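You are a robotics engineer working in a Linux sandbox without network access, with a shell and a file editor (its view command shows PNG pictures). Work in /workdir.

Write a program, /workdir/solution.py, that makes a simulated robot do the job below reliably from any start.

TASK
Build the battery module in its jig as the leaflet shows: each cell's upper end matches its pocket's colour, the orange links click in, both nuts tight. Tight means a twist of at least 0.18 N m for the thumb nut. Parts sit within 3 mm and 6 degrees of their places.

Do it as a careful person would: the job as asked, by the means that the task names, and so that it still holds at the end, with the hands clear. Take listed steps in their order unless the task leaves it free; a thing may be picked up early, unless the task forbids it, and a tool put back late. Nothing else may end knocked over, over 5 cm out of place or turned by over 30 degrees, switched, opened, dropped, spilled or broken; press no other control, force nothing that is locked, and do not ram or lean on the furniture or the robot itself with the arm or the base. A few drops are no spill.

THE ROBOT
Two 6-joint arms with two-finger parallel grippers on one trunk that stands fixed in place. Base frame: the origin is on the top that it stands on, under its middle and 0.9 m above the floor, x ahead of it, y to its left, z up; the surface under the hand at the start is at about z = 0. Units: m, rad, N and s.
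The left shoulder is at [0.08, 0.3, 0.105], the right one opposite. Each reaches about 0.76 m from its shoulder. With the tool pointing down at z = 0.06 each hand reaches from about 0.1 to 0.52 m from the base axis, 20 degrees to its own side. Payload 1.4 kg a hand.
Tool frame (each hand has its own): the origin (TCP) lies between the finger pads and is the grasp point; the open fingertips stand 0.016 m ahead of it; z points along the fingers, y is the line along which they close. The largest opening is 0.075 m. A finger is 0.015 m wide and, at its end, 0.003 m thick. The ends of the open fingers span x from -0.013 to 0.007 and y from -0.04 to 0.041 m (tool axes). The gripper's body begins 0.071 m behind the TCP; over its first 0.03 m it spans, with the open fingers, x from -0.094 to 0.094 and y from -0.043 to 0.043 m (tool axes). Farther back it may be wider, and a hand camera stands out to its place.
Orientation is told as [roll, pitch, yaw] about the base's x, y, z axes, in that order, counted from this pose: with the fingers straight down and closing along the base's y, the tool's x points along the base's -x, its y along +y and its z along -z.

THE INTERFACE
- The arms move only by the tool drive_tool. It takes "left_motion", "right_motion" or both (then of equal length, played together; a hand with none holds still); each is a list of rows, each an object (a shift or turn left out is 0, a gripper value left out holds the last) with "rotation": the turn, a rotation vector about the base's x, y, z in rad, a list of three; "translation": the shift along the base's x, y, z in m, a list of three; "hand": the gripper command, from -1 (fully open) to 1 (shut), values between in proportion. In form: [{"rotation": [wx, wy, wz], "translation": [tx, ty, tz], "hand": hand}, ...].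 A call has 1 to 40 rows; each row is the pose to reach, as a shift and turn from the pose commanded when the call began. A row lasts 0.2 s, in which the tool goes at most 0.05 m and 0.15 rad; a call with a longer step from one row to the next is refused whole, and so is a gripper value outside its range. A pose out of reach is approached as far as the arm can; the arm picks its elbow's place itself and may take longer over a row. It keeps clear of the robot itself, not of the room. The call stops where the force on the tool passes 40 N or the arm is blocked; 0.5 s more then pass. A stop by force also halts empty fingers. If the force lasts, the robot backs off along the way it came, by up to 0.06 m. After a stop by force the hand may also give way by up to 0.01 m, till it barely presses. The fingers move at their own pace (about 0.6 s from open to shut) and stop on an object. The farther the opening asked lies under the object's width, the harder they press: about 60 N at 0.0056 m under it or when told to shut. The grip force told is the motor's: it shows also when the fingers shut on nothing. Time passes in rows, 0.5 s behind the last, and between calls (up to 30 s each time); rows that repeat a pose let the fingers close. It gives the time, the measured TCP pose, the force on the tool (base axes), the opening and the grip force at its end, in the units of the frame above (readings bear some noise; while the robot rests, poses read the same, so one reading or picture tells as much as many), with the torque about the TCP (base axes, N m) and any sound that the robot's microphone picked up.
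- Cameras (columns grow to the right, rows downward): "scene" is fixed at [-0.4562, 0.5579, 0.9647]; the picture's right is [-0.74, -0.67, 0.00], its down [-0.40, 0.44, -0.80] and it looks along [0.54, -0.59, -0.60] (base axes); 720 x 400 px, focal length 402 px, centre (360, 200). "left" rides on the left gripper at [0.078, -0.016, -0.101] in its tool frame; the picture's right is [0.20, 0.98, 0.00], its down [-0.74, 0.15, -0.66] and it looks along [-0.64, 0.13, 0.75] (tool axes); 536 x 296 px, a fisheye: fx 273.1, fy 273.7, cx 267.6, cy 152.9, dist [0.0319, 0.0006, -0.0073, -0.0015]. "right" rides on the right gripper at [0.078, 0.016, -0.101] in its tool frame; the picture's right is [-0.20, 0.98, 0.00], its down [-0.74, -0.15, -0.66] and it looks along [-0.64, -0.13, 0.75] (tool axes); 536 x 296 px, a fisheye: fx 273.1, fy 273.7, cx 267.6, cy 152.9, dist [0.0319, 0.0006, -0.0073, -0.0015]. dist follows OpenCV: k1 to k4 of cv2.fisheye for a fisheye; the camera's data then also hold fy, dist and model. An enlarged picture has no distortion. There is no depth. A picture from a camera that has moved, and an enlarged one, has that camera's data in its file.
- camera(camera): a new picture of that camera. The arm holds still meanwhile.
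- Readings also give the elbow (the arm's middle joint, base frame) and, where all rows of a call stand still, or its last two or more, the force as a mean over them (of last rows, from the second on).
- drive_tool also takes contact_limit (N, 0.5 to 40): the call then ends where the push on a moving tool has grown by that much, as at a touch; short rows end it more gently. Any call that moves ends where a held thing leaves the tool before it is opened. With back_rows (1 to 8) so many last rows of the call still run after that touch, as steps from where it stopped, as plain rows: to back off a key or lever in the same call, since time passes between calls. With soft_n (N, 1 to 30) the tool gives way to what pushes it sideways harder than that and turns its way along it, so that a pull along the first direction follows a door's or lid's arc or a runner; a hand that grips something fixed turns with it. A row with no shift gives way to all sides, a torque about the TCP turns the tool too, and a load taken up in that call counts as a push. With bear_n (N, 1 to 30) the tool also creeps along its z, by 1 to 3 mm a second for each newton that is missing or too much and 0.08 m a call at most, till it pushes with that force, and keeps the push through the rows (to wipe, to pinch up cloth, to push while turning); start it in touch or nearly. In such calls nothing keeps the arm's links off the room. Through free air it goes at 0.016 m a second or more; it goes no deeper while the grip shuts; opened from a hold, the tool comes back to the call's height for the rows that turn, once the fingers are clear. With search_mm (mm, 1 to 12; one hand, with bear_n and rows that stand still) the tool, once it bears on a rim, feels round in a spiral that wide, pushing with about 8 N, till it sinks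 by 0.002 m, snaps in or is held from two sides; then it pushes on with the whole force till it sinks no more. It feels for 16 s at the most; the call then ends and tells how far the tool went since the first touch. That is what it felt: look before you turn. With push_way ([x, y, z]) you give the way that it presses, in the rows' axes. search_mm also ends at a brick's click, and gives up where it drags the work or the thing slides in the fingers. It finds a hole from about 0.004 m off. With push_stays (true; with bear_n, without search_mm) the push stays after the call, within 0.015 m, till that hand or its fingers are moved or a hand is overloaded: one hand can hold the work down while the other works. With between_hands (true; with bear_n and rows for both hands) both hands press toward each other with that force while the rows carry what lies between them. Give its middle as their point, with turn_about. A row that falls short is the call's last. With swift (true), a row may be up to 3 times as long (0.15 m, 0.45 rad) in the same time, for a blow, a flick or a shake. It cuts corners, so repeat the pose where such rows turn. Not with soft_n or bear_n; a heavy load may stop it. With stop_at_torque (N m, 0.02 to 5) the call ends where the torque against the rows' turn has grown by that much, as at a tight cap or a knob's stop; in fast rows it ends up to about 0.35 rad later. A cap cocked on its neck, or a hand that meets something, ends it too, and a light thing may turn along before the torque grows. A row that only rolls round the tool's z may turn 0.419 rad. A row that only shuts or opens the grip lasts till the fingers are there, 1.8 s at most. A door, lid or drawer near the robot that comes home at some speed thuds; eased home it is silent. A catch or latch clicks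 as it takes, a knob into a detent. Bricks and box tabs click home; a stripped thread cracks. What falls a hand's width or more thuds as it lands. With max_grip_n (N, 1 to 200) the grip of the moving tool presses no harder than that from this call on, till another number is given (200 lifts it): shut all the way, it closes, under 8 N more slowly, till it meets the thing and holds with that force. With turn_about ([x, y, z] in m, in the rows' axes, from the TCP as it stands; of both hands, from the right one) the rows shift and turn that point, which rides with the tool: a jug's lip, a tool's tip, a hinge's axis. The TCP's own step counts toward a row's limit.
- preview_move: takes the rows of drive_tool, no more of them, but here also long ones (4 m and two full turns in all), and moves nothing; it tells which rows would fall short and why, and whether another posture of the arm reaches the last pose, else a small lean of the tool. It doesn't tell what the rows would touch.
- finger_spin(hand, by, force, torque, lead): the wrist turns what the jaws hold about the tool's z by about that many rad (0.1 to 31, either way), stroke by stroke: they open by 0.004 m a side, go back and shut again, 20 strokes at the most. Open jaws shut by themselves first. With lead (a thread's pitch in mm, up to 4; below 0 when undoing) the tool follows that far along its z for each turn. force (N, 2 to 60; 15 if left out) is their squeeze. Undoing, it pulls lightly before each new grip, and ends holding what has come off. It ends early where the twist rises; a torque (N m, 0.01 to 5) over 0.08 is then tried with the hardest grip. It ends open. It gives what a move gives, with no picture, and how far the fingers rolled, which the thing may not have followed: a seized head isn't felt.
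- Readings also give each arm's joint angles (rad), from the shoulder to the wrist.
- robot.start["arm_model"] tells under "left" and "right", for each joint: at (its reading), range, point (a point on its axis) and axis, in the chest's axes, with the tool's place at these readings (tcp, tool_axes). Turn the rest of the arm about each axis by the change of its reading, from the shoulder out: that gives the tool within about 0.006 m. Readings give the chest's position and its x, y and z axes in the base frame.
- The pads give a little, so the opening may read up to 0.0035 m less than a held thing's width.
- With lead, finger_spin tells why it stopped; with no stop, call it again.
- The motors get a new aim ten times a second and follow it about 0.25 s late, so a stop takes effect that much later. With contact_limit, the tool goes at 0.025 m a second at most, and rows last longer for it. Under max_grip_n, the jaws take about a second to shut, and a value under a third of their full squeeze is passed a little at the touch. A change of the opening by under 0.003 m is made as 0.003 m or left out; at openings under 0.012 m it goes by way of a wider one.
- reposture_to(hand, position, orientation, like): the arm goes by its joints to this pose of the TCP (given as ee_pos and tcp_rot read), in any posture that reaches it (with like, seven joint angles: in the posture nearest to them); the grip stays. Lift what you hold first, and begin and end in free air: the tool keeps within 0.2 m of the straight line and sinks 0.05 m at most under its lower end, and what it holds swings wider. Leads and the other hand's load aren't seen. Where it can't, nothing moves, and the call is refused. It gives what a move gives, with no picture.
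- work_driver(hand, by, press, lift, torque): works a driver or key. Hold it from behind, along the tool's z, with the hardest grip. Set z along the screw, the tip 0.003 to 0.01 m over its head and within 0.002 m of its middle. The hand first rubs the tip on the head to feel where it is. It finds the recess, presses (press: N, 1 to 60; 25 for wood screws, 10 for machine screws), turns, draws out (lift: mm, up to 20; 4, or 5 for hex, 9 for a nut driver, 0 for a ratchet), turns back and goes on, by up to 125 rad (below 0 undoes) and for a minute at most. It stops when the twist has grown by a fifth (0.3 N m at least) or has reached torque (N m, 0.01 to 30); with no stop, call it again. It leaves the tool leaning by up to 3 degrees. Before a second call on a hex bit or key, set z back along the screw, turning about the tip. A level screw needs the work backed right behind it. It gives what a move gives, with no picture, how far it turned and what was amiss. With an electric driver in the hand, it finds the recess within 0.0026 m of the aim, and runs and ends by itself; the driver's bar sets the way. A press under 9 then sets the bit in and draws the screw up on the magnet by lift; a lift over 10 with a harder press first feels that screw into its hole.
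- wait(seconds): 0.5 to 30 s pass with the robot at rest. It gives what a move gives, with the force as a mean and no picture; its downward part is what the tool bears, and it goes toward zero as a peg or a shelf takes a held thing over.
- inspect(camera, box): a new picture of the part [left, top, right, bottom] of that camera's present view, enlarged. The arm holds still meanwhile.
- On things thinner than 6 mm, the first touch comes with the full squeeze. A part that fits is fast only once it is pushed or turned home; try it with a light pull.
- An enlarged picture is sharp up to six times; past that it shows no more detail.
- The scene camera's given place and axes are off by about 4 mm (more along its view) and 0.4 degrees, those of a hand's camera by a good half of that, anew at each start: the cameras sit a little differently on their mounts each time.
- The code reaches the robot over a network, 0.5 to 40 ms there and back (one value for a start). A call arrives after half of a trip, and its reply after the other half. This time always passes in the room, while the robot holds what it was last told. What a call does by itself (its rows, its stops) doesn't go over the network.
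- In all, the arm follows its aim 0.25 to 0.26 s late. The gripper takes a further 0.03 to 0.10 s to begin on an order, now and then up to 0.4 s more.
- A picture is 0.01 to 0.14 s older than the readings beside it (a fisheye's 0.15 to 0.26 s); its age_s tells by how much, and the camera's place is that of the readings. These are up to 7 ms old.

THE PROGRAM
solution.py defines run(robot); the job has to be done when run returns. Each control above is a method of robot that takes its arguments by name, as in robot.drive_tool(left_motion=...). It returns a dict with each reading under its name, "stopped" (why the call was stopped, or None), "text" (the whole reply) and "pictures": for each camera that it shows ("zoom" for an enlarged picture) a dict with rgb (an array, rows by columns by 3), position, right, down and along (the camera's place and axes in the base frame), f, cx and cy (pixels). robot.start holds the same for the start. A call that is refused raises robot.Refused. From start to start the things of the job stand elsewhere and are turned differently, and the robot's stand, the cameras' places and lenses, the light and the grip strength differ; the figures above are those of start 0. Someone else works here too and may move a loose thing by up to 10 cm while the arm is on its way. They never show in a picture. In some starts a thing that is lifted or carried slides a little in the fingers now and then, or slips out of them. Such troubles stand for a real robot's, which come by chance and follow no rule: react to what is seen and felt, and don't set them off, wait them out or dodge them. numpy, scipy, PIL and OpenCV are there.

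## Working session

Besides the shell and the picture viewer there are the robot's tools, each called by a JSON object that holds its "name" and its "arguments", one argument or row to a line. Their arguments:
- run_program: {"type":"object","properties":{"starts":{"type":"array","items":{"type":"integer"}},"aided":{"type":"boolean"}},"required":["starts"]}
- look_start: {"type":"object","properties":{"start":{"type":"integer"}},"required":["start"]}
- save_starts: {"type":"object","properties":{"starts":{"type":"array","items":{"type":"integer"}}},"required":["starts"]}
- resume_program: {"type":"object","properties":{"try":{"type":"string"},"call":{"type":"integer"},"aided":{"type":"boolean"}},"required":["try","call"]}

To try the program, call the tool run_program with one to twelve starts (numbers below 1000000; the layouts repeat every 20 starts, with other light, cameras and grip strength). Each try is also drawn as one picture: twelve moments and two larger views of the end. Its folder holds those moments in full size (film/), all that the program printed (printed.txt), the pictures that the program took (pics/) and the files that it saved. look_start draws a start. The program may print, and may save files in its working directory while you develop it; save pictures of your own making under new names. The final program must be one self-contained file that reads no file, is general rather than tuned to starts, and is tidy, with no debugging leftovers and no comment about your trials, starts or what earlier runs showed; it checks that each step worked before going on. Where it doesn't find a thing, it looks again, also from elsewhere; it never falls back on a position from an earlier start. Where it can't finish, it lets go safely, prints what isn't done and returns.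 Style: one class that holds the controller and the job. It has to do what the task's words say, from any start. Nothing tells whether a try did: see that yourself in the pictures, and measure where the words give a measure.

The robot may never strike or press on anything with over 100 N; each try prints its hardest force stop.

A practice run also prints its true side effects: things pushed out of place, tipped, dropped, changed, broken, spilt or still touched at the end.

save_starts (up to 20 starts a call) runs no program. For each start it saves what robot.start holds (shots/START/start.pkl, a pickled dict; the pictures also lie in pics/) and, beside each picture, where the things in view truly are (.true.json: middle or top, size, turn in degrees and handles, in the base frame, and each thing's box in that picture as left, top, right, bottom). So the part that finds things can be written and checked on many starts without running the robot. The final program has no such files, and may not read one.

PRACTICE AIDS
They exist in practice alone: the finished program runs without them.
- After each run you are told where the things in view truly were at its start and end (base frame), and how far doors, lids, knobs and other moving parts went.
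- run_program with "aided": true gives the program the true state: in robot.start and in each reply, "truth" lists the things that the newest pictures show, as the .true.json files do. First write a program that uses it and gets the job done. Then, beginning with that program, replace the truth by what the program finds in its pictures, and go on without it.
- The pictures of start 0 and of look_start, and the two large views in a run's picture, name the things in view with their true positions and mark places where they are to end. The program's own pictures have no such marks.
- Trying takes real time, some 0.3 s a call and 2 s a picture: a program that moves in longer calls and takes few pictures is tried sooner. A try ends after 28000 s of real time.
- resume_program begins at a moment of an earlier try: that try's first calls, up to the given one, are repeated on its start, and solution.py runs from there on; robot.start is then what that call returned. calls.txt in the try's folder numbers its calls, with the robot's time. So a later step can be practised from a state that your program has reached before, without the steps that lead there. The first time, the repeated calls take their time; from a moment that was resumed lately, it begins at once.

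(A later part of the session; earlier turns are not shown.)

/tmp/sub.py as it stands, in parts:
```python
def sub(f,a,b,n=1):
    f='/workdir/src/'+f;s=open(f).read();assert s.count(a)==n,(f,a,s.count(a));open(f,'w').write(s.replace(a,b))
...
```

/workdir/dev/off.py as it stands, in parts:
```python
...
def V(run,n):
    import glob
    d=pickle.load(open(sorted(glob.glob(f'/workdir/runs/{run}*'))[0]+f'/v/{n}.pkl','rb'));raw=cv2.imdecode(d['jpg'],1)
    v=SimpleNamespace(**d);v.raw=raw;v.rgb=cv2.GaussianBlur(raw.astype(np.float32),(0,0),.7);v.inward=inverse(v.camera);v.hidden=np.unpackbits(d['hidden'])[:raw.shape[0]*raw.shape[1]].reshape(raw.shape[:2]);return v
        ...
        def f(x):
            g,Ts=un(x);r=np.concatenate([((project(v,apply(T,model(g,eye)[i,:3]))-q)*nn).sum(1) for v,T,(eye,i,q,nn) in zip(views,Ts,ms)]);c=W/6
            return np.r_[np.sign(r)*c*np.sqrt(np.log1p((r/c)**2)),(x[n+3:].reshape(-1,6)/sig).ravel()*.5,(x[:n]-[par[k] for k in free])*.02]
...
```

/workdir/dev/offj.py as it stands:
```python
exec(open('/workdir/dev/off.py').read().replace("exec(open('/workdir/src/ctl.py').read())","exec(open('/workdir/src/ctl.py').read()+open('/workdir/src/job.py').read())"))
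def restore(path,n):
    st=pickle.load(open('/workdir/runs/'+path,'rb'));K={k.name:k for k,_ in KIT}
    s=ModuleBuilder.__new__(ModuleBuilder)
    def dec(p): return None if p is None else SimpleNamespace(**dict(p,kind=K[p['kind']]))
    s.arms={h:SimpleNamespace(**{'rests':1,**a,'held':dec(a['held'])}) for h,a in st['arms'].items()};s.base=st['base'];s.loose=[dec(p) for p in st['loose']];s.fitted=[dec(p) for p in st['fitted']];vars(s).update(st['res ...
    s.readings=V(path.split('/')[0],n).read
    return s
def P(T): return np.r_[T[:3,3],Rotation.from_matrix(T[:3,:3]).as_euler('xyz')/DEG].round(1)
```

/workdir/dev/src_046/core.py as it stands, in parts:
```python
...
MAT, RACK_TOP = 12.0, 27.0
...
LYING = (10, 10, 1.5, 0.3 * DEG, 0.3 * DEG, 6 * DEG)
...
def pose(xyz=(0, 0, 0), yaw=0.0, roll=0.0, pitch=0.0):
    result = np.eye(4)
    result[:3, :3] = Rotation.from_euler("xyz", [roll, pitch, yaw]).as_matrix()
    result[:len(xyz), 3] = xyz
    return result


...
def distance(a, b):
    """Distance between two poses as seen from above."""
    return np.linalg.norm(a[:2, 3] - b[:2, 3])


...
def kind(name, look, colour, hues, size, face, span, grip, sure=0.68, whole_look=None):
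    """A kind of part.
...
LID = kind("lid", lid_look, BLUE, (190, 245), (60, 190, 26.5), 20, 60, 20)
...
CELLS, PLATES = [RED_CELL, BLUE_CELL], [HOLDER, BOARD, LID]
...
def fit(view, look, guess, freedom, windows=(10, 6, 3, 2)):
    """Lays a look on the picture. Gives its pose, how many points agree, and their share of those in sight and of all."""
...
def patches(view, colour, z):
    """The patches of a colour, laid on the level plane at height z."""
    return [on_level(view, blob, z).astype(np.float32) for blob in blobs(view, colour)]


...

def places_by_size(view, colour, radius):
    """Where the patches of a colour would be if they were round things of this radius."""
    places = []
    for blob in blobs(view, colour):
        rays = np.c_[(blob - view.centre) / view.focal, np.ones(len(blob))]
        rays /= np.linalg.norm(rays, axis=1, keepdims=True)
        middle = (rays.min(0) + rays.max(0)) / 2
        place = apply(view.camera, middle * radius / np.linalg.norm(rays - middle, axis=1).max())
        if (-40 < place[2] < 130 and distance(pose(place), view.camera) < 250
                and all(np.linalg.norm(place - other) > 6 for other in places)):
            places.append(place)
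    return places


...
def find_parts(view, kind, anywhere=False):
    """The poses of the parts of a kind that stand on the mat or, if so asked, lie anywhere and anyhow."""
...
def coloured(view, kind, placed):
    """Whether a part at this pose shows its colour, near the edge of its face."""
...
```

```bash
cd /workdir/src; sed -n '331,$p' job.py | head -c 29000
```

```text
        span = span_of(kind, hold) if fallen else kind.span
        opening = span + 9 if fallen else kind.opening
        hold = self.approach(hand, part, hold)
        if hold is None:
            return False
        overhead = self.overhead(hand, part.pose @ hold)
        if abs(gap(self.hand_pose(hand), overhead)[5]) > 0.3:
            self.move(hand, overhead)
        clear = np.clip(rim_of(kind, inverse(hold))[:, 2].max(), None, 6) + FINGER_TIP + 8
        freedoms = [LYING] + [FALLEN] * (kind.name in self.upset)
        for height in [clear + 22] * fallen + [clear, 0]:
            frame = levelled(part.pose) @ hold @ pose([0, 0, height])
            self.move(hand, frame, opening, 15)
            self.settle(hand, frame, 1.2, 2)
            blocked = np.linalg.norm(gap(self.hand_pose(hand), frame)[:3]) > 7
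            if blocked or not self.track(hand, part, *freedoms):
                self.withdraw(hand, overhead)
                self.forget(part)
                self.snags += blocked
                if self.snags > 3:
                    raise RuntimeError(f"something keeps the hand from the {kind.name}")
                return False
        self.settle(hand, levelled(part.pose) @ hold, 0.8, 3)
        self.pinch(hand)
        frame = self.hand_pose(hand)
        if abs(self.width(hand) - span) > 5:
            self.grip(hand, opening)
            self.move(hand, overhead)
            return False
        self.forget(part)
        relative = inverse(frame) @ part.pose
        relative[1, 3] = -round(relative[1, 2]) * span / 2
        if kind.round and not attitude(part.pose):
            relative = relative @ pose(yaw=-yaw_of(relative))
        elif kind is not BOARD and not attitude(part.pose) and yaw_of(relative) * self.inward_yaw(hand) > 0:
            relative = relative @ pose(yaw=np.pi)
        self.arms[hand].held = SimpleNamespace(kind=kind, span=span, relative=relative, turn=0)
        self.move(hand, raised(levelled(frame), 30), stride=10)
        return True

    def forget(self, part):
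        self.loose = [other for other in self.loose if other is not part]
        self.last_seen = part.pose[:2, 3]

    def gauge(self, hand, view):
        """Measures how the held part sits in the fingers, also after a slide. False if it does not show there."""
        held = self.arms[hand].held
        freedom = (2, 2, 1.5, 3 * DEG, 3 * DEG, 0.01 if held.kind.round else 2 * DEG)
        best = fit(view, held.kind.whole_look, view.hand @ held.relative, freedom)
        if best.share < 0.75:
            slides = [pose([x, 0, z], pitch=pitch * DEG) for x, z, pitch in
                      itertools.product((-5, 0, 5), (0, -4, -8, -12), (-14, -7, 0, 7, 14))]
            other = max((fit(view, held.kind.whole_look, view.hand @ slide @ held.relative, freedom) for slide in slides),
                        key=lambda found: found.count)
            best = other if other.count > 1.2 * best.count else best
        if best.share > 0.55:
            held.relative = inverse(view.hand) @ best.pose
        return best.share > 0.55

    def release(self, hand):
        """Lets go of the held part and lifts the fingers off it. Only between cells do they open narrowly."""
        held, self.arms[hand].held = self.arms[hand].held, None
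        self.grip(hand, held.span + 7 if held.kind in CELLS else held.kind.opening)
        self.move(hand, raised(self.hand_pose(hand), 30), stride=10)

    def free_spot(self, kind, favourite=None):
        """A free place on the mat where both hands can take a part of this kind."""
        points, side = self.obstacles(), self.arms[self.main].side
        points, spots = points[np.linalg.norm(points[:, :2] - [290, 0], axis=1) < 260], []
        for x, y, yaw in itertools.product(range(240, 331, 10), range(-80, 21, 10), (0, -0.35, -0.7, -1.05)):
            spot = pose([x, side * y, MAT], side * yaw)
            room = (np.abs(apply(inverse(spot), points)[:, :2]) - kind.size[:2] / 2).max(1).min()
            for hand in HANDS:
                frame = spot @ pose([0, 0, kind.grip], self.inward_yaw(hand))
                room = min(room, clearance(points, frame, kind.span, kind.opening))
            stretch = max(np.linalg.norm(spot[:2, 3] - arm.pivots[0, :2]) for arm in self.arms.values())
            bonus = 4 * (favourite is not None and np.allclose(spot, favourite))
            spots.append((min(room, 15) - max(stretch - 375, 0) / 5 + yaw + bonus, spot))
        for _, spot in sorted(spots, key=lambda option: -option[0]):
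            if all(self.plan_grip(hand, kind, spot, kind.opening) is not None for hand in HANDS):
                return spot
        raise RuntimeError("there is no free place between the hands")

    def carrying(self, hand, placed):
        """The hand's pose that brings the held part to this place."""
        held = self.arms[hand].held
        return levelled(placed) @ pose(yaw=held.turn) @ inverse(held.relative)

    def held_pose(self, hand):
        return self.hand_pose(hand) @ self.arms[hand].held.relative

    def lay(self, hand, spot, margin):
        """Lowers the held part to this place on the mat. True if it got there, within a margin, and was let go."""
        kind = self.arms[hand].held.kind
        self.move(hand, self.carrying(hand, raised(spot, 15)))
        self.move(hand, self.carrying(hand, raised(spot, -4)), stride=5)
        self.gauge(hand, self.look(hand))
        placed = self.held_pose(hand)
        if underside(kind, placed) > MAT + margin:
            return False
        self.loose.append(SimpleNamespace(kind=kind, pose=laid(kind, placed)))
        self.release(hand)
        return True

    def set_down(self, hand, ends=()):
        """Sets the held part down on the mat: at one of the given poses, or else upright where both hands reach it."""
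        held = self.arms[hand].held
        held.turn = self.inward_yaw(hand) * (held.kind.round and not ends)
        spot = ends[0] if ends else self.free_spot(held.kind)
        for attempt in range(1, 6):
            self.travel(hand, self.carrying(hand, raised(spot, 45)))
            view = self.look(hand)
            self.gauge(hand, view)
            self.notice(without(view, rim_of(held.kind, self.held_pose(hand))))
            planned, spot = spot, spot if ends else self.free_spot(held.kind, spot)
            if np.allclose(planned, spot) and self.lay(hand, spot, 3 + 2 * attempt):
                return
            spot = ends[attempt % len(ends)] if ends else spot
        raise RuntimeError(f"the {held.kind.name} cannot be set down")

    def shift(self, part, hand, hold=None, ends=()):
        """Takes a loose part and sets it down between the hands."""
        if self.take(hand, part, hold):
            self.set_down(hand, ends)

    def recover(self, kind):
        """Searches for what is missing of a kind, and works on one of its stray parts. False if nothing can be done."""
        if kind in self.missing() or any(map(self.astray, self.lying(kind))):
            self.upset.add(kind.name)
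            self.survey([kind])
        strays = list(filter(self.astray, self.lying(kind)))
        for part in strays:
            plan = self.plan_recovery(part)
            if plan:
                self.shift(part, *plan)
                return True
        urgent = [part for part in strays if len(strays) == len(self.lying(kind)) or self.on_module(part.pose)]
        for part in urgent:
            plan = self.plan_room(part)
            if plan:
                self.unseat(plan[0])
                self.shift(*plan)
                return True
        if not urgent or self.snags > 3:
            return False
        self.snags += 1
        self.forget(urgent[0])
        return True

    def fetch(self, kind):
        """Gets a part of this kind into the main hand."""
        self.snags = 0
        for _ in range(24):
            if self.recover(kind):
                continue
            parts = [part for part in self.lying(kind) if not self.astray(part)]
            if not parts:
                break
            part = min(parts, key=lambda part: distance(part.pose, self.base))
            if self.plan_take(self.main, part, 0.5 * DEG) is None:
                self.shift(part, self.taker(part))
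                continue
            if kind in PLATES:
                self.study_module()
            if self.take(self.main, part):
                return
        raise RuntimeError(f"no {kind.name} could be taken")

    # ---- Building ----

    def refine_base(self, view):
        """Sharpens the module's pose from what shows of the base, or of the topmost plate on it."""
        look, level, above = base_look, 0, self.fitted
        for i, part in enumerate(self.fitted):
            if part.kind in PLATES:
                look, level, above = part.kind.look, part.seat[2, 3], self.fitted[i + 1:]
        bodies = [apply(self.base, rod_points(xy, max(POST_TOP, self.stack_height() if level else 0), STUD_TOP, 3)) for xy in STUDS]
        for part in above:
            points = rim_of(part.kind, part.seat)
            bodies.append(apply(self.base, np.maximum(points, [-np.inf, -np.inf, POCKET_RIM])))
        held = self.arms[self.main].held
        bodies += [rim_of(held.kind, view.hand @ held.relative)] if held else []
        found = fit(without(view, *bodies), look, raised(self.base, level), (3, 3, 1.5, 0.3 * DEG, 0.3 * DEG, 1 * DEG), (8, 5, 3, 2))
        if found.count > 25 and found.share > 0.5:
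            self.base = raised(found.pose, -level)
        return found.count > 25 and found.share > 0.5

    def stack_height(self):
        return max(part.seat[2, 3] + part.kind.face for part in self.fitted if part.kind in PLATES)

    def let_go(self, seat, rest):
        """Lets go of the held part. True if it then shows at rest; else it counts as loose again."""
        part = SimpleNamespace(kind=self.arms[self.main].held.kind, seat=seat, pose=self.base @ rest)
        self.release(self.main)
        if self.track(self.main, part, LYING) and np.linalg.norm(gap(part.pose, self.base @ rest)[:3]) < 4:
            self.fitted.append(part)
            return True
        self.unseat(part)
        return False

    def unseat(self, part):
        self.fitted = [other for other in self.fitted if other is not part]
        self.loose = [other for other in self.loose if other is not part] + [part]
        self.upset.add(part.kind.name)

    def align(self, seat, height, tolerance):
        """Brings the held part over its seat, by sight. False if it had to be set down, to be taken anew."""
        hand = self.main
        held = self.arms[hand].held
        for _ in range(4):
            self.move(hand, self.carrying(hand, raised(self.base @ seat, height)), stride=15)
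            self.settle(hand, self.carrying(hand, raised(self.base @ seat, height)), tolerance, 3)
            view = self.look(hand)
            among_cells = seat[2, 3] + height < POCKET_FLOOR + CELL
            if not among_cells and not self.gauge(hand, view):
                continue
            if held.kind not in PLATES:
                self.refine_base(view)
            goal = self.carrying(hand, raised(self.base @ seat, height))
            if not self.reaches(hand, self.carrying(hand, self.base @ seat), 2.5 * DEG):
                break
            if np.linalg.norm(gap(view.hand, goal)[:3]) < 4 and self.settle(hand, goal, tolerance):
                return True
        self.set_down(hand)
        return False

    def lower(self, place, margin=2.5):
        """Lowers the held part to a place on the module, with a light wiggle if it catches. True if it gets there."""
        hand = self.main
        self.move(hand, self.carrying(hand, raised(self.base @ place, -3)), stride=3)
        if self.held_height() > place[2, 3] + margin:
            caught, sway = self.held_height(), 4 if self.arms[hand].held.kind in PLATES else 2.2
            goal = self.carrying(hand, self.base @ at_height(place, caught - 5))
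            self.follow(hand, [shifted(goal, [sway * np.cos(turn), sway * np.sin(turn), 0, 0, 0, DEG * np.sin(1.5 * turn)])
                               for turn in np.linspace(0, 4 * np.pi, 24)] + [goal])
            if self.held_height() < caught - 2:
                self.move(hand, self.carrying(hand, raised(self.base @ place, -3)), stride=3)
        return self.held_height() < place[2, 3] + margin

    def insert_cell(self, seat):
        """Puts the held cell into a pocket. False if it has to be taken anew."""
        hand = self.main
        held = self.arms[hand].held
        frame = self.plan_grip(hand, held.kind, self.base @ seat, held.kind.span + 7)
        if frame is None:
            raise RuntimeError("there is no room for the fingers at a pocket")
        held.turn = yaw_of(frame) - yaw_of(self.base)
        self.travel(hand, self.carrying(hand, raised(self.base @ seat, CELL + 12)))
        for offset in SEARCH[:8]:
            aimed = seat @ pose(offset[:2])
            if not self.align(aimed, CELL + 12, 1.5) or not self.align(aimed, 19, 0.9):
                return False
            if self.lower(aimed):
                return self.let_go(seat, seat)
        raise RuntimeError("a cell does not go into its pocket")

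    def insert_link(self, seat):
        """Sets the held link on its two cells and presses it in. False if it has to be taken anew."""
        hand = self.main
        self.travel(hand, self.carrying(hand, raised(self.base @ seat, 30)))
        for offset in SEARCH[:8]:
            aimed = seat @ pose(offset[:2], offset[2])
            if not self.align(aimed, 6, 0.7):
                return False
            if self.lower(aimed, 2.2):
                return self.let_go(seat, seat) and self.press_link(self.fitted[-1])
        raise RuntimeError("a link does not go onto its cells")

    def press_link(self, link):
        """Presses a link's middle with the shut fingertips, harder and harder, till it is heard to snap in."""
        hand, snaps = self.main, self.snaps
        touch = upright(raised(link.pose, LINK.size[2] + FINGER_TIP))
        self.move(hand, raised(touch, 25), 0)
        self.move(hand, raised(touch, 5), stride=10)
        self.settle(hand, raised(touch, 5), 1.2, 3)
        self.move(hand, touch, stride=3)
        for force in (12, 20, 25, 30):
            if self.snaps == snaps:
                self.drive(hand, [np.zeros(6)] * 6, bear_n=force)
        for _ in range(3):
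            if self.snaps == snaps and not self.readings["stopped"]:
                self.drive(hand, [np.r_[0, 0, -depth, 0, 0, 0] for depth in (1, 2, 3, 4, 4)])
        self.withdraw(hand, raised(touch, 35))
        if self.snaps == snaps:
            self.unseat(link)
        return self.snaps > snaps

    def study_module(self):
        """With the hand still empty, sights the module from where a plate will hide it."""
        hand = self.main
        stand = upright(self.base) @ pose([0, 0, STUD_TOP + 24], self.inward_yaw(hand))
        self.make_way(hand)
        self.travel(hand, stand, WIDEST)
        self.move(hand, stand)
        self.settle(hand, stand, 1.5, 2)
        if not self.refine_base(self.look(hand)):
            raise RuntimeError("the module does not show as it should")

    def held_height(self):
        """How high the held part's underside is on the module, at its higher stud hole."""
        holes = np.c_[STUDS, [0, 0]] * (self.arms[self.main].held.kind in PLATES)
        return apply(inverse(upright(self.base)) @ self.held_pose(self.main), holes)[:, 2].max()

    def thread(self, seat):
        """Lowers the held plate or nut over the studs as far as it slides. False if it has to be taken anew."""
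        hand = self.main
        held, tips = self.arms[hand].held, at_height(seat, STUD_TOP)
        rest = at_height(seat, THREAD_TOP) if held.kind is NUT else seat
        held.turn = self.inward_yaw(hand) / 2 * held.kind.round
        self.travel(hand, self.carrying(hand, raised(self.base @ tips, 12)))
        if not self.align(tips, 12, 2):
            return False
        for offset in SEARCH:
            aimed = tips @ pose(offset[:2], offset[2])
            if not self.align(aimed, 3, 0.6):
                return False
            self.move(hand, self.carrying(hand, raised(self.base @ aimed, -7)), stride=2)
            if self.sunk_below(STUD_TOP - 3):
                if held.kind in PLATES:
                    self.move(hand, self.carrying(hand, self.base @ at_height(aimed, rest[2, 3] + 12)), stride=6)
                if self.lower(at_height(aimed, rest[2, 3])) and self.sunk_below(rest[2, 3] + 3):
                    return self.let_go(seat, rest)
        raise RuntimeError(f"the {held.kind.name} does not go over the studs")

    def sunk_below(self, height):
        """Whether a picture shows the held part below this height on the module."""
        return self.gauge(self.main, self.look(self.main)) and self.held_height() < height

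    def tighten(self, nut, seated=False):
        """Runs a nut down with a light grip, then turns it on in small steps till the wrist feels it tight.

        False if the nut is no longer on its stud.
        """
        hand, opening, firm = self.main, NUT.opening, 0
        yaws = [yaw for yaw in np.arange(170, -171, -10) * DEG
                if self.reaches(hand, pose(nut.pose[:3, 3] + [0, 0, NUT.grip], yaw))][1:-1]
        self.travel(hand, pose(nut.pose[:3, 3] + [0, 0, NUT.grip + 15], yaws[0]), opening)
        for _ in range(30):
            self.move(hand, pose(nut.pose[:3, 3] + [0, 0, NUT.grip + 1], yaws[0]), opening, 10)
            if not self.track(hand, nut, LYING):
                self.unseat(nut)
                return False
            place = nut.pose[:3, 3] + [0, 0, NUT.grip]
            low = nut.pose[2, 3] < (self.base @ nut.seat)[2, 3] + 3
            self.settle(hand, pose(place + [0, 0, 1], yaws[0]), 1, 2)
            self.grip(hand, 0, max_grip_n=TIGHTENING_GRIP if seated else RUNNING_GRIP)
            for yaw in np.linspace(yaws[0], yaws[-1], 45 if seated else 7 if low else 4)[1:]:
                slipped = (not self.move(hand, pose(place, yaw)) or distance(self.hand_pose(hand), nut.pose) > 3
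                           or self.width(hand) < NUT.span - 2.5)
                self.twists.append(self.readings[hand + "_wrist_torque"][2])
                twist = self.twists[-1] - np.median(self.twists[:18])
                firm += seated and not slipped and twist > TIGHT
                if low and not seated and (slipped or twist > 0.09):
                    seated = True
                    break
                if slipped or firm == 2:
                    break
            self.grip(hand, opening)
            if firm == 2:
                self.move(hand, raised(self.hand_pose(hand), 20), stride=10)
                return True
        raise RuntimeError("a thumb nut does not get tight")

    def build_in(self, kind, seat, insert):
        """Fetches a part and inserts it, again and again till it is in."""
        for _ in range(8):
            with contextlib.suppress(InterruptedError):
                self.fetch(kind)
                if insert(seat):
                    return
        raise RuntimeError(f"the {kind.name} does not stay in the fingers or in its place")

    def fit_cells(self):
        """Fills the red pockets, then the blue ones, and again any whose cell had to make room meanwhile."""
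        seats = [((RED_CELL, BLUE_CELL)[i % 2], pose([*POCKETS[i], POCKET_FLOOR])) for i in (0, 2, 4, 6, 8, 1, 3, 5, 7, 9)]
        for _ in range(25):
            empty = [(kind, seat) for kind, seat in seats if all(part.seat is not seat for part in self.fitted)]
            if not empty:
                return
            self.build_in(*empty[0], self.insert_cell)
        raise RuntimeError("the cells do not stay in their pockets")

    def fit_holder(self):
        self.build_in(HOLDER, pose([0, 0, POST_TOP]), self.thread)

    def fit_links(self):
        for y in POCKETS[:5, 1]:
            self.build_in(LINK, pose([0, y, LINK_SEAT]), self.insert_link)

    def fit_board(self):
        self.build_in(BOARD, pose([0, 0, HOLDER_TOP]), self.thread)

    def fit_lid(self):
        self.build_in(LID, pose([0, 0, HOLDER_TOP]), self.thread)

    def fit_nuts(self):
        for stud in STUDS:
            self.build_in(NUT, pose([*stud, LID_TOP]), lambda seat: self.thread(seat) and self.tighten(self.fitted[-1]))
        if not self.tighten(self.fitted[-2], seated=True):
            raise RuntimeError("the first thumb nut does not show on its stud")

    def find_kit(self):
        self.survey(KINDS)
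        self.rack = [slab(16, 18, RACK_TOP) + [*cell.pose[:2, 3], 0] for cell in self.standing_cells()]
        if self.missing():
            print("Not found so far:", ", ".join(kind.name for kind in self.missing()))

    def clear_hand(self, hand):
        """Sets down what a hand still holds, on the mat or else right where it is, and parks the hand."""
        with contextlib.suppress(RuntimeError, InterruptedError, self.robot.Refused):
            if self.arms[hand].held:
                self.set_down(hand)
        with contextlib.suppress(RuntimeError, InterruptedError, self.robot.Refused):
            if self.arms[hand].held:
                depths = np.linspace(0, self.held_pose(hand)[2, 3] + 5, 40)
                self.drive(hand, [np.r_[0, 0, -depth, 0, 0, 0] for depth in depths], contact_limit=10)
                self.release(hand)
        with contextlib.suppress(RuntimeError, self.robot.Refused):
            self.park(hand)

    def build(self):
        steps = [("finding the base", self.prepare), ("finding the parts", self.find_kit), ("cells", self.fit_cells),
                 ("holder", self.fit_holder), ("links", self.fit_links), ("board", self.fit_board),
                 ("lid", self.fit_lid), ("nuts", self.fit_nuts)]
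        try:
            while steps:
                steps[0][1]()
                steps.pop(0)
            print("The module is built and both nuts are tight.")
        except (RuntimeError, self.robot.Refused) as error:
            print(f"Stopped, since {error}. Not done: {', '.join(name for name, _ in steps)}.")
        for hand in sorted(HANDS, key=lambda hand: self.arms[hand].held is not None):
            self.clear_hand(hand)
```

```bash
cd /workdir; cat dev/off.py; cat /tmp/sub.py; ls runs | sed 's/_start.*//' | sort | uniq -c | tail -15; ls runs/047_start214 runs/047_start214/v | head -30; du -sh runs; df -h /workdir | tail -1
```

```text
import pickle,sys,time
exec(open('/workdir/src/core.py').read());exec(open('/workdir/src/ctl.py').read())
np.set_printoptions(precision=2,suppress=True,linewidth=170)
def load(s,run='005'):
    L,st=pickle.load(open(f'/workdir/runs/{run}_start{s}/log.pkl','rb'))
    S=pickle.load(open(f'/workdir/shots/{s}/start.pkl','rb'))
    return ModuleBuilder(SimpleNamespace(start=S)),L
def vw(b,l): b.readings=l['read'];return b.new_view(l['h'],l['pic'])
def draw(view,items=(),sc=1.,mask=False,gam=1):
    im=(255*(np.clip(view.rgb[...,::-1],0,255)/255)**gam).astype(np.uint8)
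    if mask:im[view.hidden>0]=im[view.hidden>0]//2+np.uint8([60,0,60])
    im=cv2.resize(im,None,fx=sc,fy=sc,interpolation=cv2.INTER_CUBIC if sc>1 else cv2.INTER_AREA)
    for look,T in items:
        P=look(apply(inverse(T),view.camera[:3,3]))[:,:3] if callable(look) else look
        for u in project(view,apply(T,P)):
            if np.abs(u).max()<3000: cv2.circle(im,tuple(np.round(((u+.5)*sc-.5)*16).astype(int)),12,(0,255,0),-1,cv2.LINE_AA,4)
    return im
def grid(ims,cols,out='/tmp/m.png'):
    ims=list(ims)+[np.zeros_like(ims[0])]*(-len(ims)%cols);cv2.imwrite(out,np.vstack([np.hstack(ims[i:i+cols]) for i in range(0,len(ims),cols)]))
def V(run,n):
    import glob
    d=pickle.load(open(sorted(glob.glob(f'/workdir/runs/{run}*'))[0]+f'/v/{n}.pkl','rb'));raw=cv2.imdecode(d['jpg'],1)
    v=SimpleNamespace(**d);v.raw=raw;v.rgb=cv2.GaussianBlur(raw.astype(np.float32),(0,0),.7);v.inward=inverse(v.camera);v.hidden=np.unpackbits(d['hidden'])[:raw.shape[0]*raw.shape[1]].reshape(raw.shape[:2]);return v
def show(run,ns,cols,sc=.7,gam=1,out='/tmp/m.png'):
    ims=[]
    for n in ns:
        v=V(run,n);v.rgb=v.raw;im=draw(v,sc=sc,gam=gam);cv2.putText(im,f'{n} {v.tag}',(3,14),0,.45,(0,255,255),1);ims.append(im)
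    grid(ims,cols,out)
def bundle(views,model,par,T0,free,sig=(.5,.5,.4,.1*DEG,.1*DEG,.2*DEG),Ws=(12,8,5,3,2,2),thr=None):
    par=dict(par);n=len(free);x=np.r_[[par[k] for k in free],np.zeros(3+6*len(views))]
    def un(x):
        g=SimpleNamespace(**dict(par,**dict(zip(free,x))));T=T0@pose(x[n:n+2],x[n+2])
        return g,[T@from_twist(x[n+3+6*j:][:6]) for j in range(len(views))]
    for W in Ws:
        g,Ts=un(x);ms=[]
        for v,T in zip(views,Ts):
            eye=apply(inverse(T),v.camera[:3,3]);E=model(g,eye);k=in_sight(v,project(v,apply(T,E[:,:3])));P,q,nn,ok=match_edges(v,E,T,W);ms.append((eye,np.where(k)[0][ok],q[ok],nn[ok]))
        def f(x):
            g,Ts=un(x);r=np.concatenate([((project(v,apply(T,model(g,eye)[i,:3]))-q)*nn).sum(1) for v,T,(eye,i,q,nn) in zip(views,Ts,ms)]);c=W/6
            return np.r_[np.sign(r)*c*np.sqrt(np.log1p((r/c)**2)),(x[n+3:].reshape(-1,6)/sig).ravel()*.5,(x[:n]-[par[k] for k in free])*.02]
        r=least_squares(f,x,x_scale=np.r_[np.ones(n),1,1,.02,np.tile(sig,len(views))],max_nfev=8);x=r.x
    g,Ts=un(x);print({k:round(float(v),2) for k,v in zip(free,x)},'pos',(T0@pose(x[n:n+2]))[:2,3],'med',np.median(np.abs(r.fun)).round(2))
    return g,Ts
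def rect(v,T,hx,hy,z,ppm=4):
    x,y=np.meshgrid(np.arange(hx,-hx,-1/ppm),np.arange(hy,-hy,-1/ppm),indexing='ij');uv=project(v,apply(T,np.stack([x,y,0*x+z],-1))).astype(np.float32)
    return cv2.remap(v.raw[...,::-1].copy(),uv[...,0],uv[...,1],cv2.INTER_CUBIC)
import os; os.system('rm -f /tmp/m.png')
def overlay(run,n,k,T,fr=LYING,half=(110,110),sc=2,look=None,ws=(10,6,3,2)):
    v=V(run,n) if isinstance(run,str) else run;look=look or k.look;f=fit(v,look,T,fr,ws)
    E=look(apply(inverse(f.pose),v.camera[:3,3]));P,q,nn,ok=match_edges(v,E,f.pose,2);u=project(v,apply(f.pose,P));miss=np.abs(((u-q)*nn).sum(1))
    c=(u.mean(0)*sc).astype(int);v.rgb=v.raw;im=draw(v,sc=sc)
    for a,o,m in zip(u,ok,miss):cv2.circle(im,tuple(((a+.5)*sc).astype(int)),1,(0,255,0) if o and m<1.2 else (0,255,255),-1)
    im=cv2.copyMakeBorder(im,999,999,999,999,0);c+=999;im=im[c[1]-half[1]:c[1]+half[1],c[0]-half[0]:c[0]+half[0]].copy()
    cv2.putText(im,f'{n}: {f.count} {f.share:.2f}',(3,14),0,.45,(255,0,255),1);return im
def sub(f,a,b,n=1):
    f='/workdir/src/'+f;s=open(f).read();assert s.count(a)==n,(f,a,s.count(a));open(f,'w').write(s.replace(a,b))
def swap(f,name,new):
    import re
    f='/workdir/src/'+f;s=open(f).read();m=re.search(r'^( *)def '+name+r'\(',s,re.M);i=m.start();ind=m[1]
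    e=re.compile(r'\n\n+(?= {0,%d}\S)'%len(ind)).search(s,i);j=e.start()+1 if e else len(s)
    open(f,'w').write(s[:i]+new.lstrip('\n')+s[j:])
      1 033
      4 034
      1 035
     10 036
     10 037
     12 038
      4 039
      1 040
      1 041
      6 042
      4 043
      4 044
      4 045
     12 046
     12 047
runs/047_start214:
calls.txt
ck_fit_board.pkl
ck_fit_cells.pkl
ck_fit_holder.pkl
ck_fit_links.pkl
ck_survey.pkl
dev.txt
film
film.png
fits.pkl
pics
printed.txt
solution.py
v

runs/047_start214/v:
0.pkl
1.pkl
10.pkl
100.pkl
101.pkl
102.pkl
103.pkl
104.pkl
105.pkl
106.pkl
107.pkl
108.pkl
109.pkl
12G	runs
/dev/vda        252G   14G   68G  17% /
```

```bash
cd /workdir; cat > /tmp/e.py <<'EOF'
exec(open('/tmp/sub.py').read())
sub('core.py','''def places_by_size(view''','''def guesses_by_sides(view, kind, level):
    """Poses in which a plate on this level would give a patch a long straight side, even if it runs into another."""
    guesses, (width, length, _) = [], kind.size
    for patch in patches(view, kind.colour, level + kind.face):
        outline_ = patch if cv2.contourArea(patch, oriented=True) > 0 else patch[::-1].copy()
        corners = cv2.approxPolyDP(outline_, 2.5, True)[:, 0] @ [1, 1j]
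        for start, end in zip(corners, np.roll(corners, -1)):
            if 0.45 * length < abs(end - start) < 1.15 * length:
                along = (end - start) / abs(end - start)
                for middle in (start + along * complex(length, width) / 2, end + along * complex(-length, width) / 2):
                    guess = pose([middle.real, middle.imag, level], np.angle(along) + np.pi / 2)
                    guesses += [guess] * all(distance(guess, other) > 4 for other in guesses)
    return guesses


def places_by_size(view''')
EOF
python3 /tmp/e.py; cat > /tmp/q8.py <<'EOF'
exec(open('/workdir/dev/offj.py').read())
for n in (155,156,157,158,170,171):
    v=V('047_start214',n);t=time.time()
    G=guesses_by_sides(v,LID,MAT)
    R=[(P(g)[[0,1,5]].tolist(),round(f.share,2),round(f.whole,2)) for g in G for f in [fit(v,LID.look,g,LYING,(14,9,5,3,2))]]
    print(n,len(G),round(time.time()-t,2),[r for r in R if r[1]>.6])
EOF
python3 /tmp/q8.py
```

```text
155 15 0.15 [([463.6, -82.6, 0.5], 0.64, 0.21), ([330.3, -41.8, -60.4], 1.0, 1.0), ([335.2, -38.2, -60.3], 1.0, 1.0), ([325.6, -40.3, -58.4], 1.0, 1.0), ([328.2, -45.8, 119.7], 1.0, 1.0)]
156 16 0.15 [([463.6, -82.6, 0.5], 0.64, 0.21), ([329.8, -39.4, -59.0], 1.0, 1.0), ([335.2, -38.2, -60.3], 1.0, 1.0), ([327.2, -42.6, -60.1], 1.0, 1.0), ([332.0, -33.0, -63.3], 1.0, 1.0), ([322.6, -40.9, -59.2], 1.0, 1.0)]
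157 30 0.28 [([340.4, -29.2, 120.0], 0.99, 0.94), ([324.4, -38.4, 120.0], 0.99, 0.94), ([333.7, -31.3, -60.1], 0.99, 0.94)]
158 26 0.23 [([328.4, -32.4, -60.4], 1.0, 0.96), ([334.1, -34.2, 120.0], 1.0, 0.96)]
170 15 0.16 [([322.4, -32.8, -60.2], 1.0, 0.98), ([329.6, -44.8, 117.8], 1.0, 0.98)]
171 20 0.2 [([331.4, -31.9, -59.8], 1.0, 0.9), ([337.2, -41.1, 119.8], 1.0, 0.9), ([335.0, -27.8, -60.5], 1.0, 0.9)]
```

```bash
cd /workdir; cat > /tmp/q9.py <<'EOF'
exec(open('/workdir/dev/offj.py').read())
import glob,os,collections
runs=sorted(glob.glob('/workdir/runs/047_*'))[int(sys.argv[1])::2]
T=0;N=0
for r in runs:
    r=os.path.basename(r);res=collections.defaultdict(list)
    for n in range(len(glob.glob(f'/workdir/runs/{r}/v/*.pkl'))):
        v=V(r,n)
        if v.tag not in('survey','take','set_down','approach') or n%2: continue
        N+=1
        for k in PLATES:
            old=find_parts(v,k);t=time.time();new=[]
            for g in guesses_by_sides(v,k,MAT):
                f=fit(v,k.look,g,LYING,(14,9,5,3,2))
                if f.share>k.sure and f.count>24 and coloured(v,k,f.pose) and abs(f.pose[2,3]-MAT)<7 and all(distance(f.pose,o)>10 for o in old+[x.pose for x in new]): new.append(f)
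            T+=time.time()-t
            for f in new:
                if distance(f.pose,v.camera)<220: res[k.name[:5],tuple((P(f.pose)[:2]/20).round().astype(int)*20)].append((n,round(f.share,2),round(f.whole,2)))
    print(r)
    for k,x in res.items(): print('   ',k[0],[int(a) for a in k[1]],len(x),x[:4])
print(N,T/N)
EOF
(python3 /tmp/q9.py 0 > /tmp/o0 &  python3 /tmp/q9.py 1 > /tmp/o1; wait); cat /tmp/o0 /tmp/o1
```

```text
047_start213
    lid [380, -220] 1 [(18, 1.0, 1.0)]
    upper [360, 120] 1 [(20, 1.0, 0.59)]
    prote [400, 320] 1 [(20, 0.85, 0.47)]
    prote [380, 320] 5 [(22, 0.84, 0.31), (34, 0.86, 0.5), (50, 0.93, 0.61), (52, 0.81, 0.46)]
    prote [380, 360] 1 [(142, 0.65, 0.43)]
    lid [320, -40] 1 [(152, 0.89, 0.76)]
    lid [460, -100] 1 [(192, 0.97, 0.17)]
047_start215
    prote [380, 340] 4 [(20, 0.76, 0.4), (34, 0.78, 0.46), (74, 0.74, 0.48), (80, 0.74, 0.44)]
    upper [360, 160] 2 [(22, 0.71, 0.45), (88, 0.77, 0.64)]
    upper [360, 120] 1 [(88, 1.0, 0.96)]
    lid [380, -200] 2 [(94, 0.99, 0.65), (134, 0.99, 0.85)]
047_start217
    prote [380, 340] 1 [(58, 0.89, 0.5)]
    lid [380, -220] 5 [(94, 0.96, 0.39), (104, 0.95, 0.37), (114, 0.96, 0.39), (124, 0.96, 0.39)]
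    lid [320, -40] 1 [(152, 0.95, 0.79)]
047_start219
    upper [360, 140] 1 [(20, 1.0, 0.66)]
    prote [400, 340] 4 [(34, 0.87, 0.53), (50, 1.0, 0.65), (52, 0.87, 0.5), (58, 0.87, 0.5)]
    prote [400, 360] 1 [(50, 0.66, 0.36)]
    upper [360, 160] 3 [(52, 0.72, 0.47), (82, 0.74, 0.65), (88, 0.75, 0.65)]
    upper [360, 120] 1 [(88, 1.0, 0.99)]
    lid [400, -220] 1 [(94, 0.97, 0.57)]
047_start348
    upper [360, 160] 2 [(22, 0.83, 0.45), (90, 0.75, 0.65)]
    prote [380, 360] 1 [(26, 0.62, 0.4)]
    prote [380, 340] 7 [(34, 0.85, 0.52), (38, 0.84, 0.51), (54, 1.0, 0.65), (56, 0.89, 0.5)]
    prote [380, 380] 2 [(54, 0.65, 0.35), (58, 0.65, 0.35)]
    lid [380, 300] 1 [(56, 0.7, 0.42)]
    upper [360, 140] 1 [(60, 0.86, 0.57)]
    lid [380, -220] 1 [(132, 1.0, 0.19)]
    prote [540, 400] 1 [(148, 0.63, 0.32)]
    lid [340, -20] 1 [(160, 0.94, 0.8)]
047_start509
    upper [360, 120] 1 [(20, 1.0, 0.6)]
    prote [380, 340] 4 [(20, 0.98, 0.52), (34, 0.84, 0.48), (50, 0.99, 0.63), (58, 0.86, 0.48)]
    lid [420, 160] 1 [(22, 0.69, 0.22)]
    upper [360, 160] 3 [(26, 0.68, 0.68), (52, 0.76, 0.49), (82, 0.75, 0.65)]
    prote [380, 360] 1 [(26, 0.69, 0.44)]
    prote [540, 400] 1 [(140, 0.62, 0.31)]
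    lid [320, -40] 1 [(152, 0.92, 0.73)]
354 0.26995220494135624
047_start214
    upper [360, 160] 3 [(22, 0.83, 0.45), (28, 0.7, 0.47), (84, 0.76, 0.64)]
    prote [380, 340] 3 [(34, 0.78, 0.46), (50, 0.99, 0.61), (58, 0.87, 0.48)]
    prote [380, 380] 1 [(50, 0.63, 0.33)]
    lid [380, -220] 1 [(90, 1.0, 0.67)]
    lid [340, -40] 4 [(156, 1.0, 1.0), (158, 1.0, 0.96), (162, 0.96, 0.72), (170, 1.0, 0.98)]
047_start216
    prote [380, 340] 2 [(20, 0.91, 0.48), (76, 0.83, 0.5)]
    upper [360, 160] 1 [(84, 0.75, 0.65)]
    lid [380, -220] 1 [(90, 1.0, 0.65)]
    lid [340, -140] 1 [(162, 1.0, 0.98)]
047_start218
    prote [380, 340] 2 [(34, 0.7, 0.39), (50, 0.84, 0.53)]
    prote [380, 320] 2 [(52, 0.78, 0.43), (58, 0.75, 0.41)]
    upper [360, 160] 1 [(82, 0.76, 0.65)]
    lid [380, -220] 5 [(94, 1.0, 0.18), (104, 1.0, 0.17), (114, 1.0, 0.18), (124, 1.0, 0.17)]
    lid [320, -40] 1 [(156, 0.96, 0.78)]
047_start220
    upper [360, 120] 1 [(20, 1.0, 0.61)]
    prote [380, 340] 4 [(20, 0.97, 0.52), (34, 0.79, 0.43), (50, 0.97, 0.63), (58, 0.89, 0.48)]
    upper [360, 160] 1 [(22, 0.81, 0.45)]
    prote [380, 380] 1 [(50, 0.62, 0.34)]
047_start428
    upper [360, 160] 2 [(22, 0.84, 0.46), (90, 0.76, 0.64)]
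    prote [380, 380] 2 [(26, 0.68, 0.42), (50, 0.62, 0.32)]
    prote [380, 340] 6 [(34, 0.78, 0.44), (50, 1.0, 0.63), (52, 0.93, 0.5), (54, 1.0, 0.65)]
    prote [380, 260] 1 [(66, 0.61, 0.23)]
    lid [380, -220] 1 [(102, 1.0, 0.15)]
    prote [540, 400] 1 [(148, 0.63, 0.3)]
    lid [340, -20] 1 [(160, 0.99, 0.82)]
    lid [340, -40] 2 [(162, 1.0, 1.0), (164, 0.96, 0.89)]
047_start610
    prote [380, 380] 1 [(26, 0.61, 0.39)]
    prote [380, 340] 2 [(50, 0.89, 0.57), (58, 0.81, 0.45)]
    upper [360, 160] 2 [(82, 0.75, 0.65), (88, 0.75, 0.65)]
    lid [380, -200] 2 [(94, 1.0, 0.68), (108, 0.89, 0.43)]
    lid [340, -20] 1 [(156, 0.99, 0.84)]
366 0.3083251792876447
```

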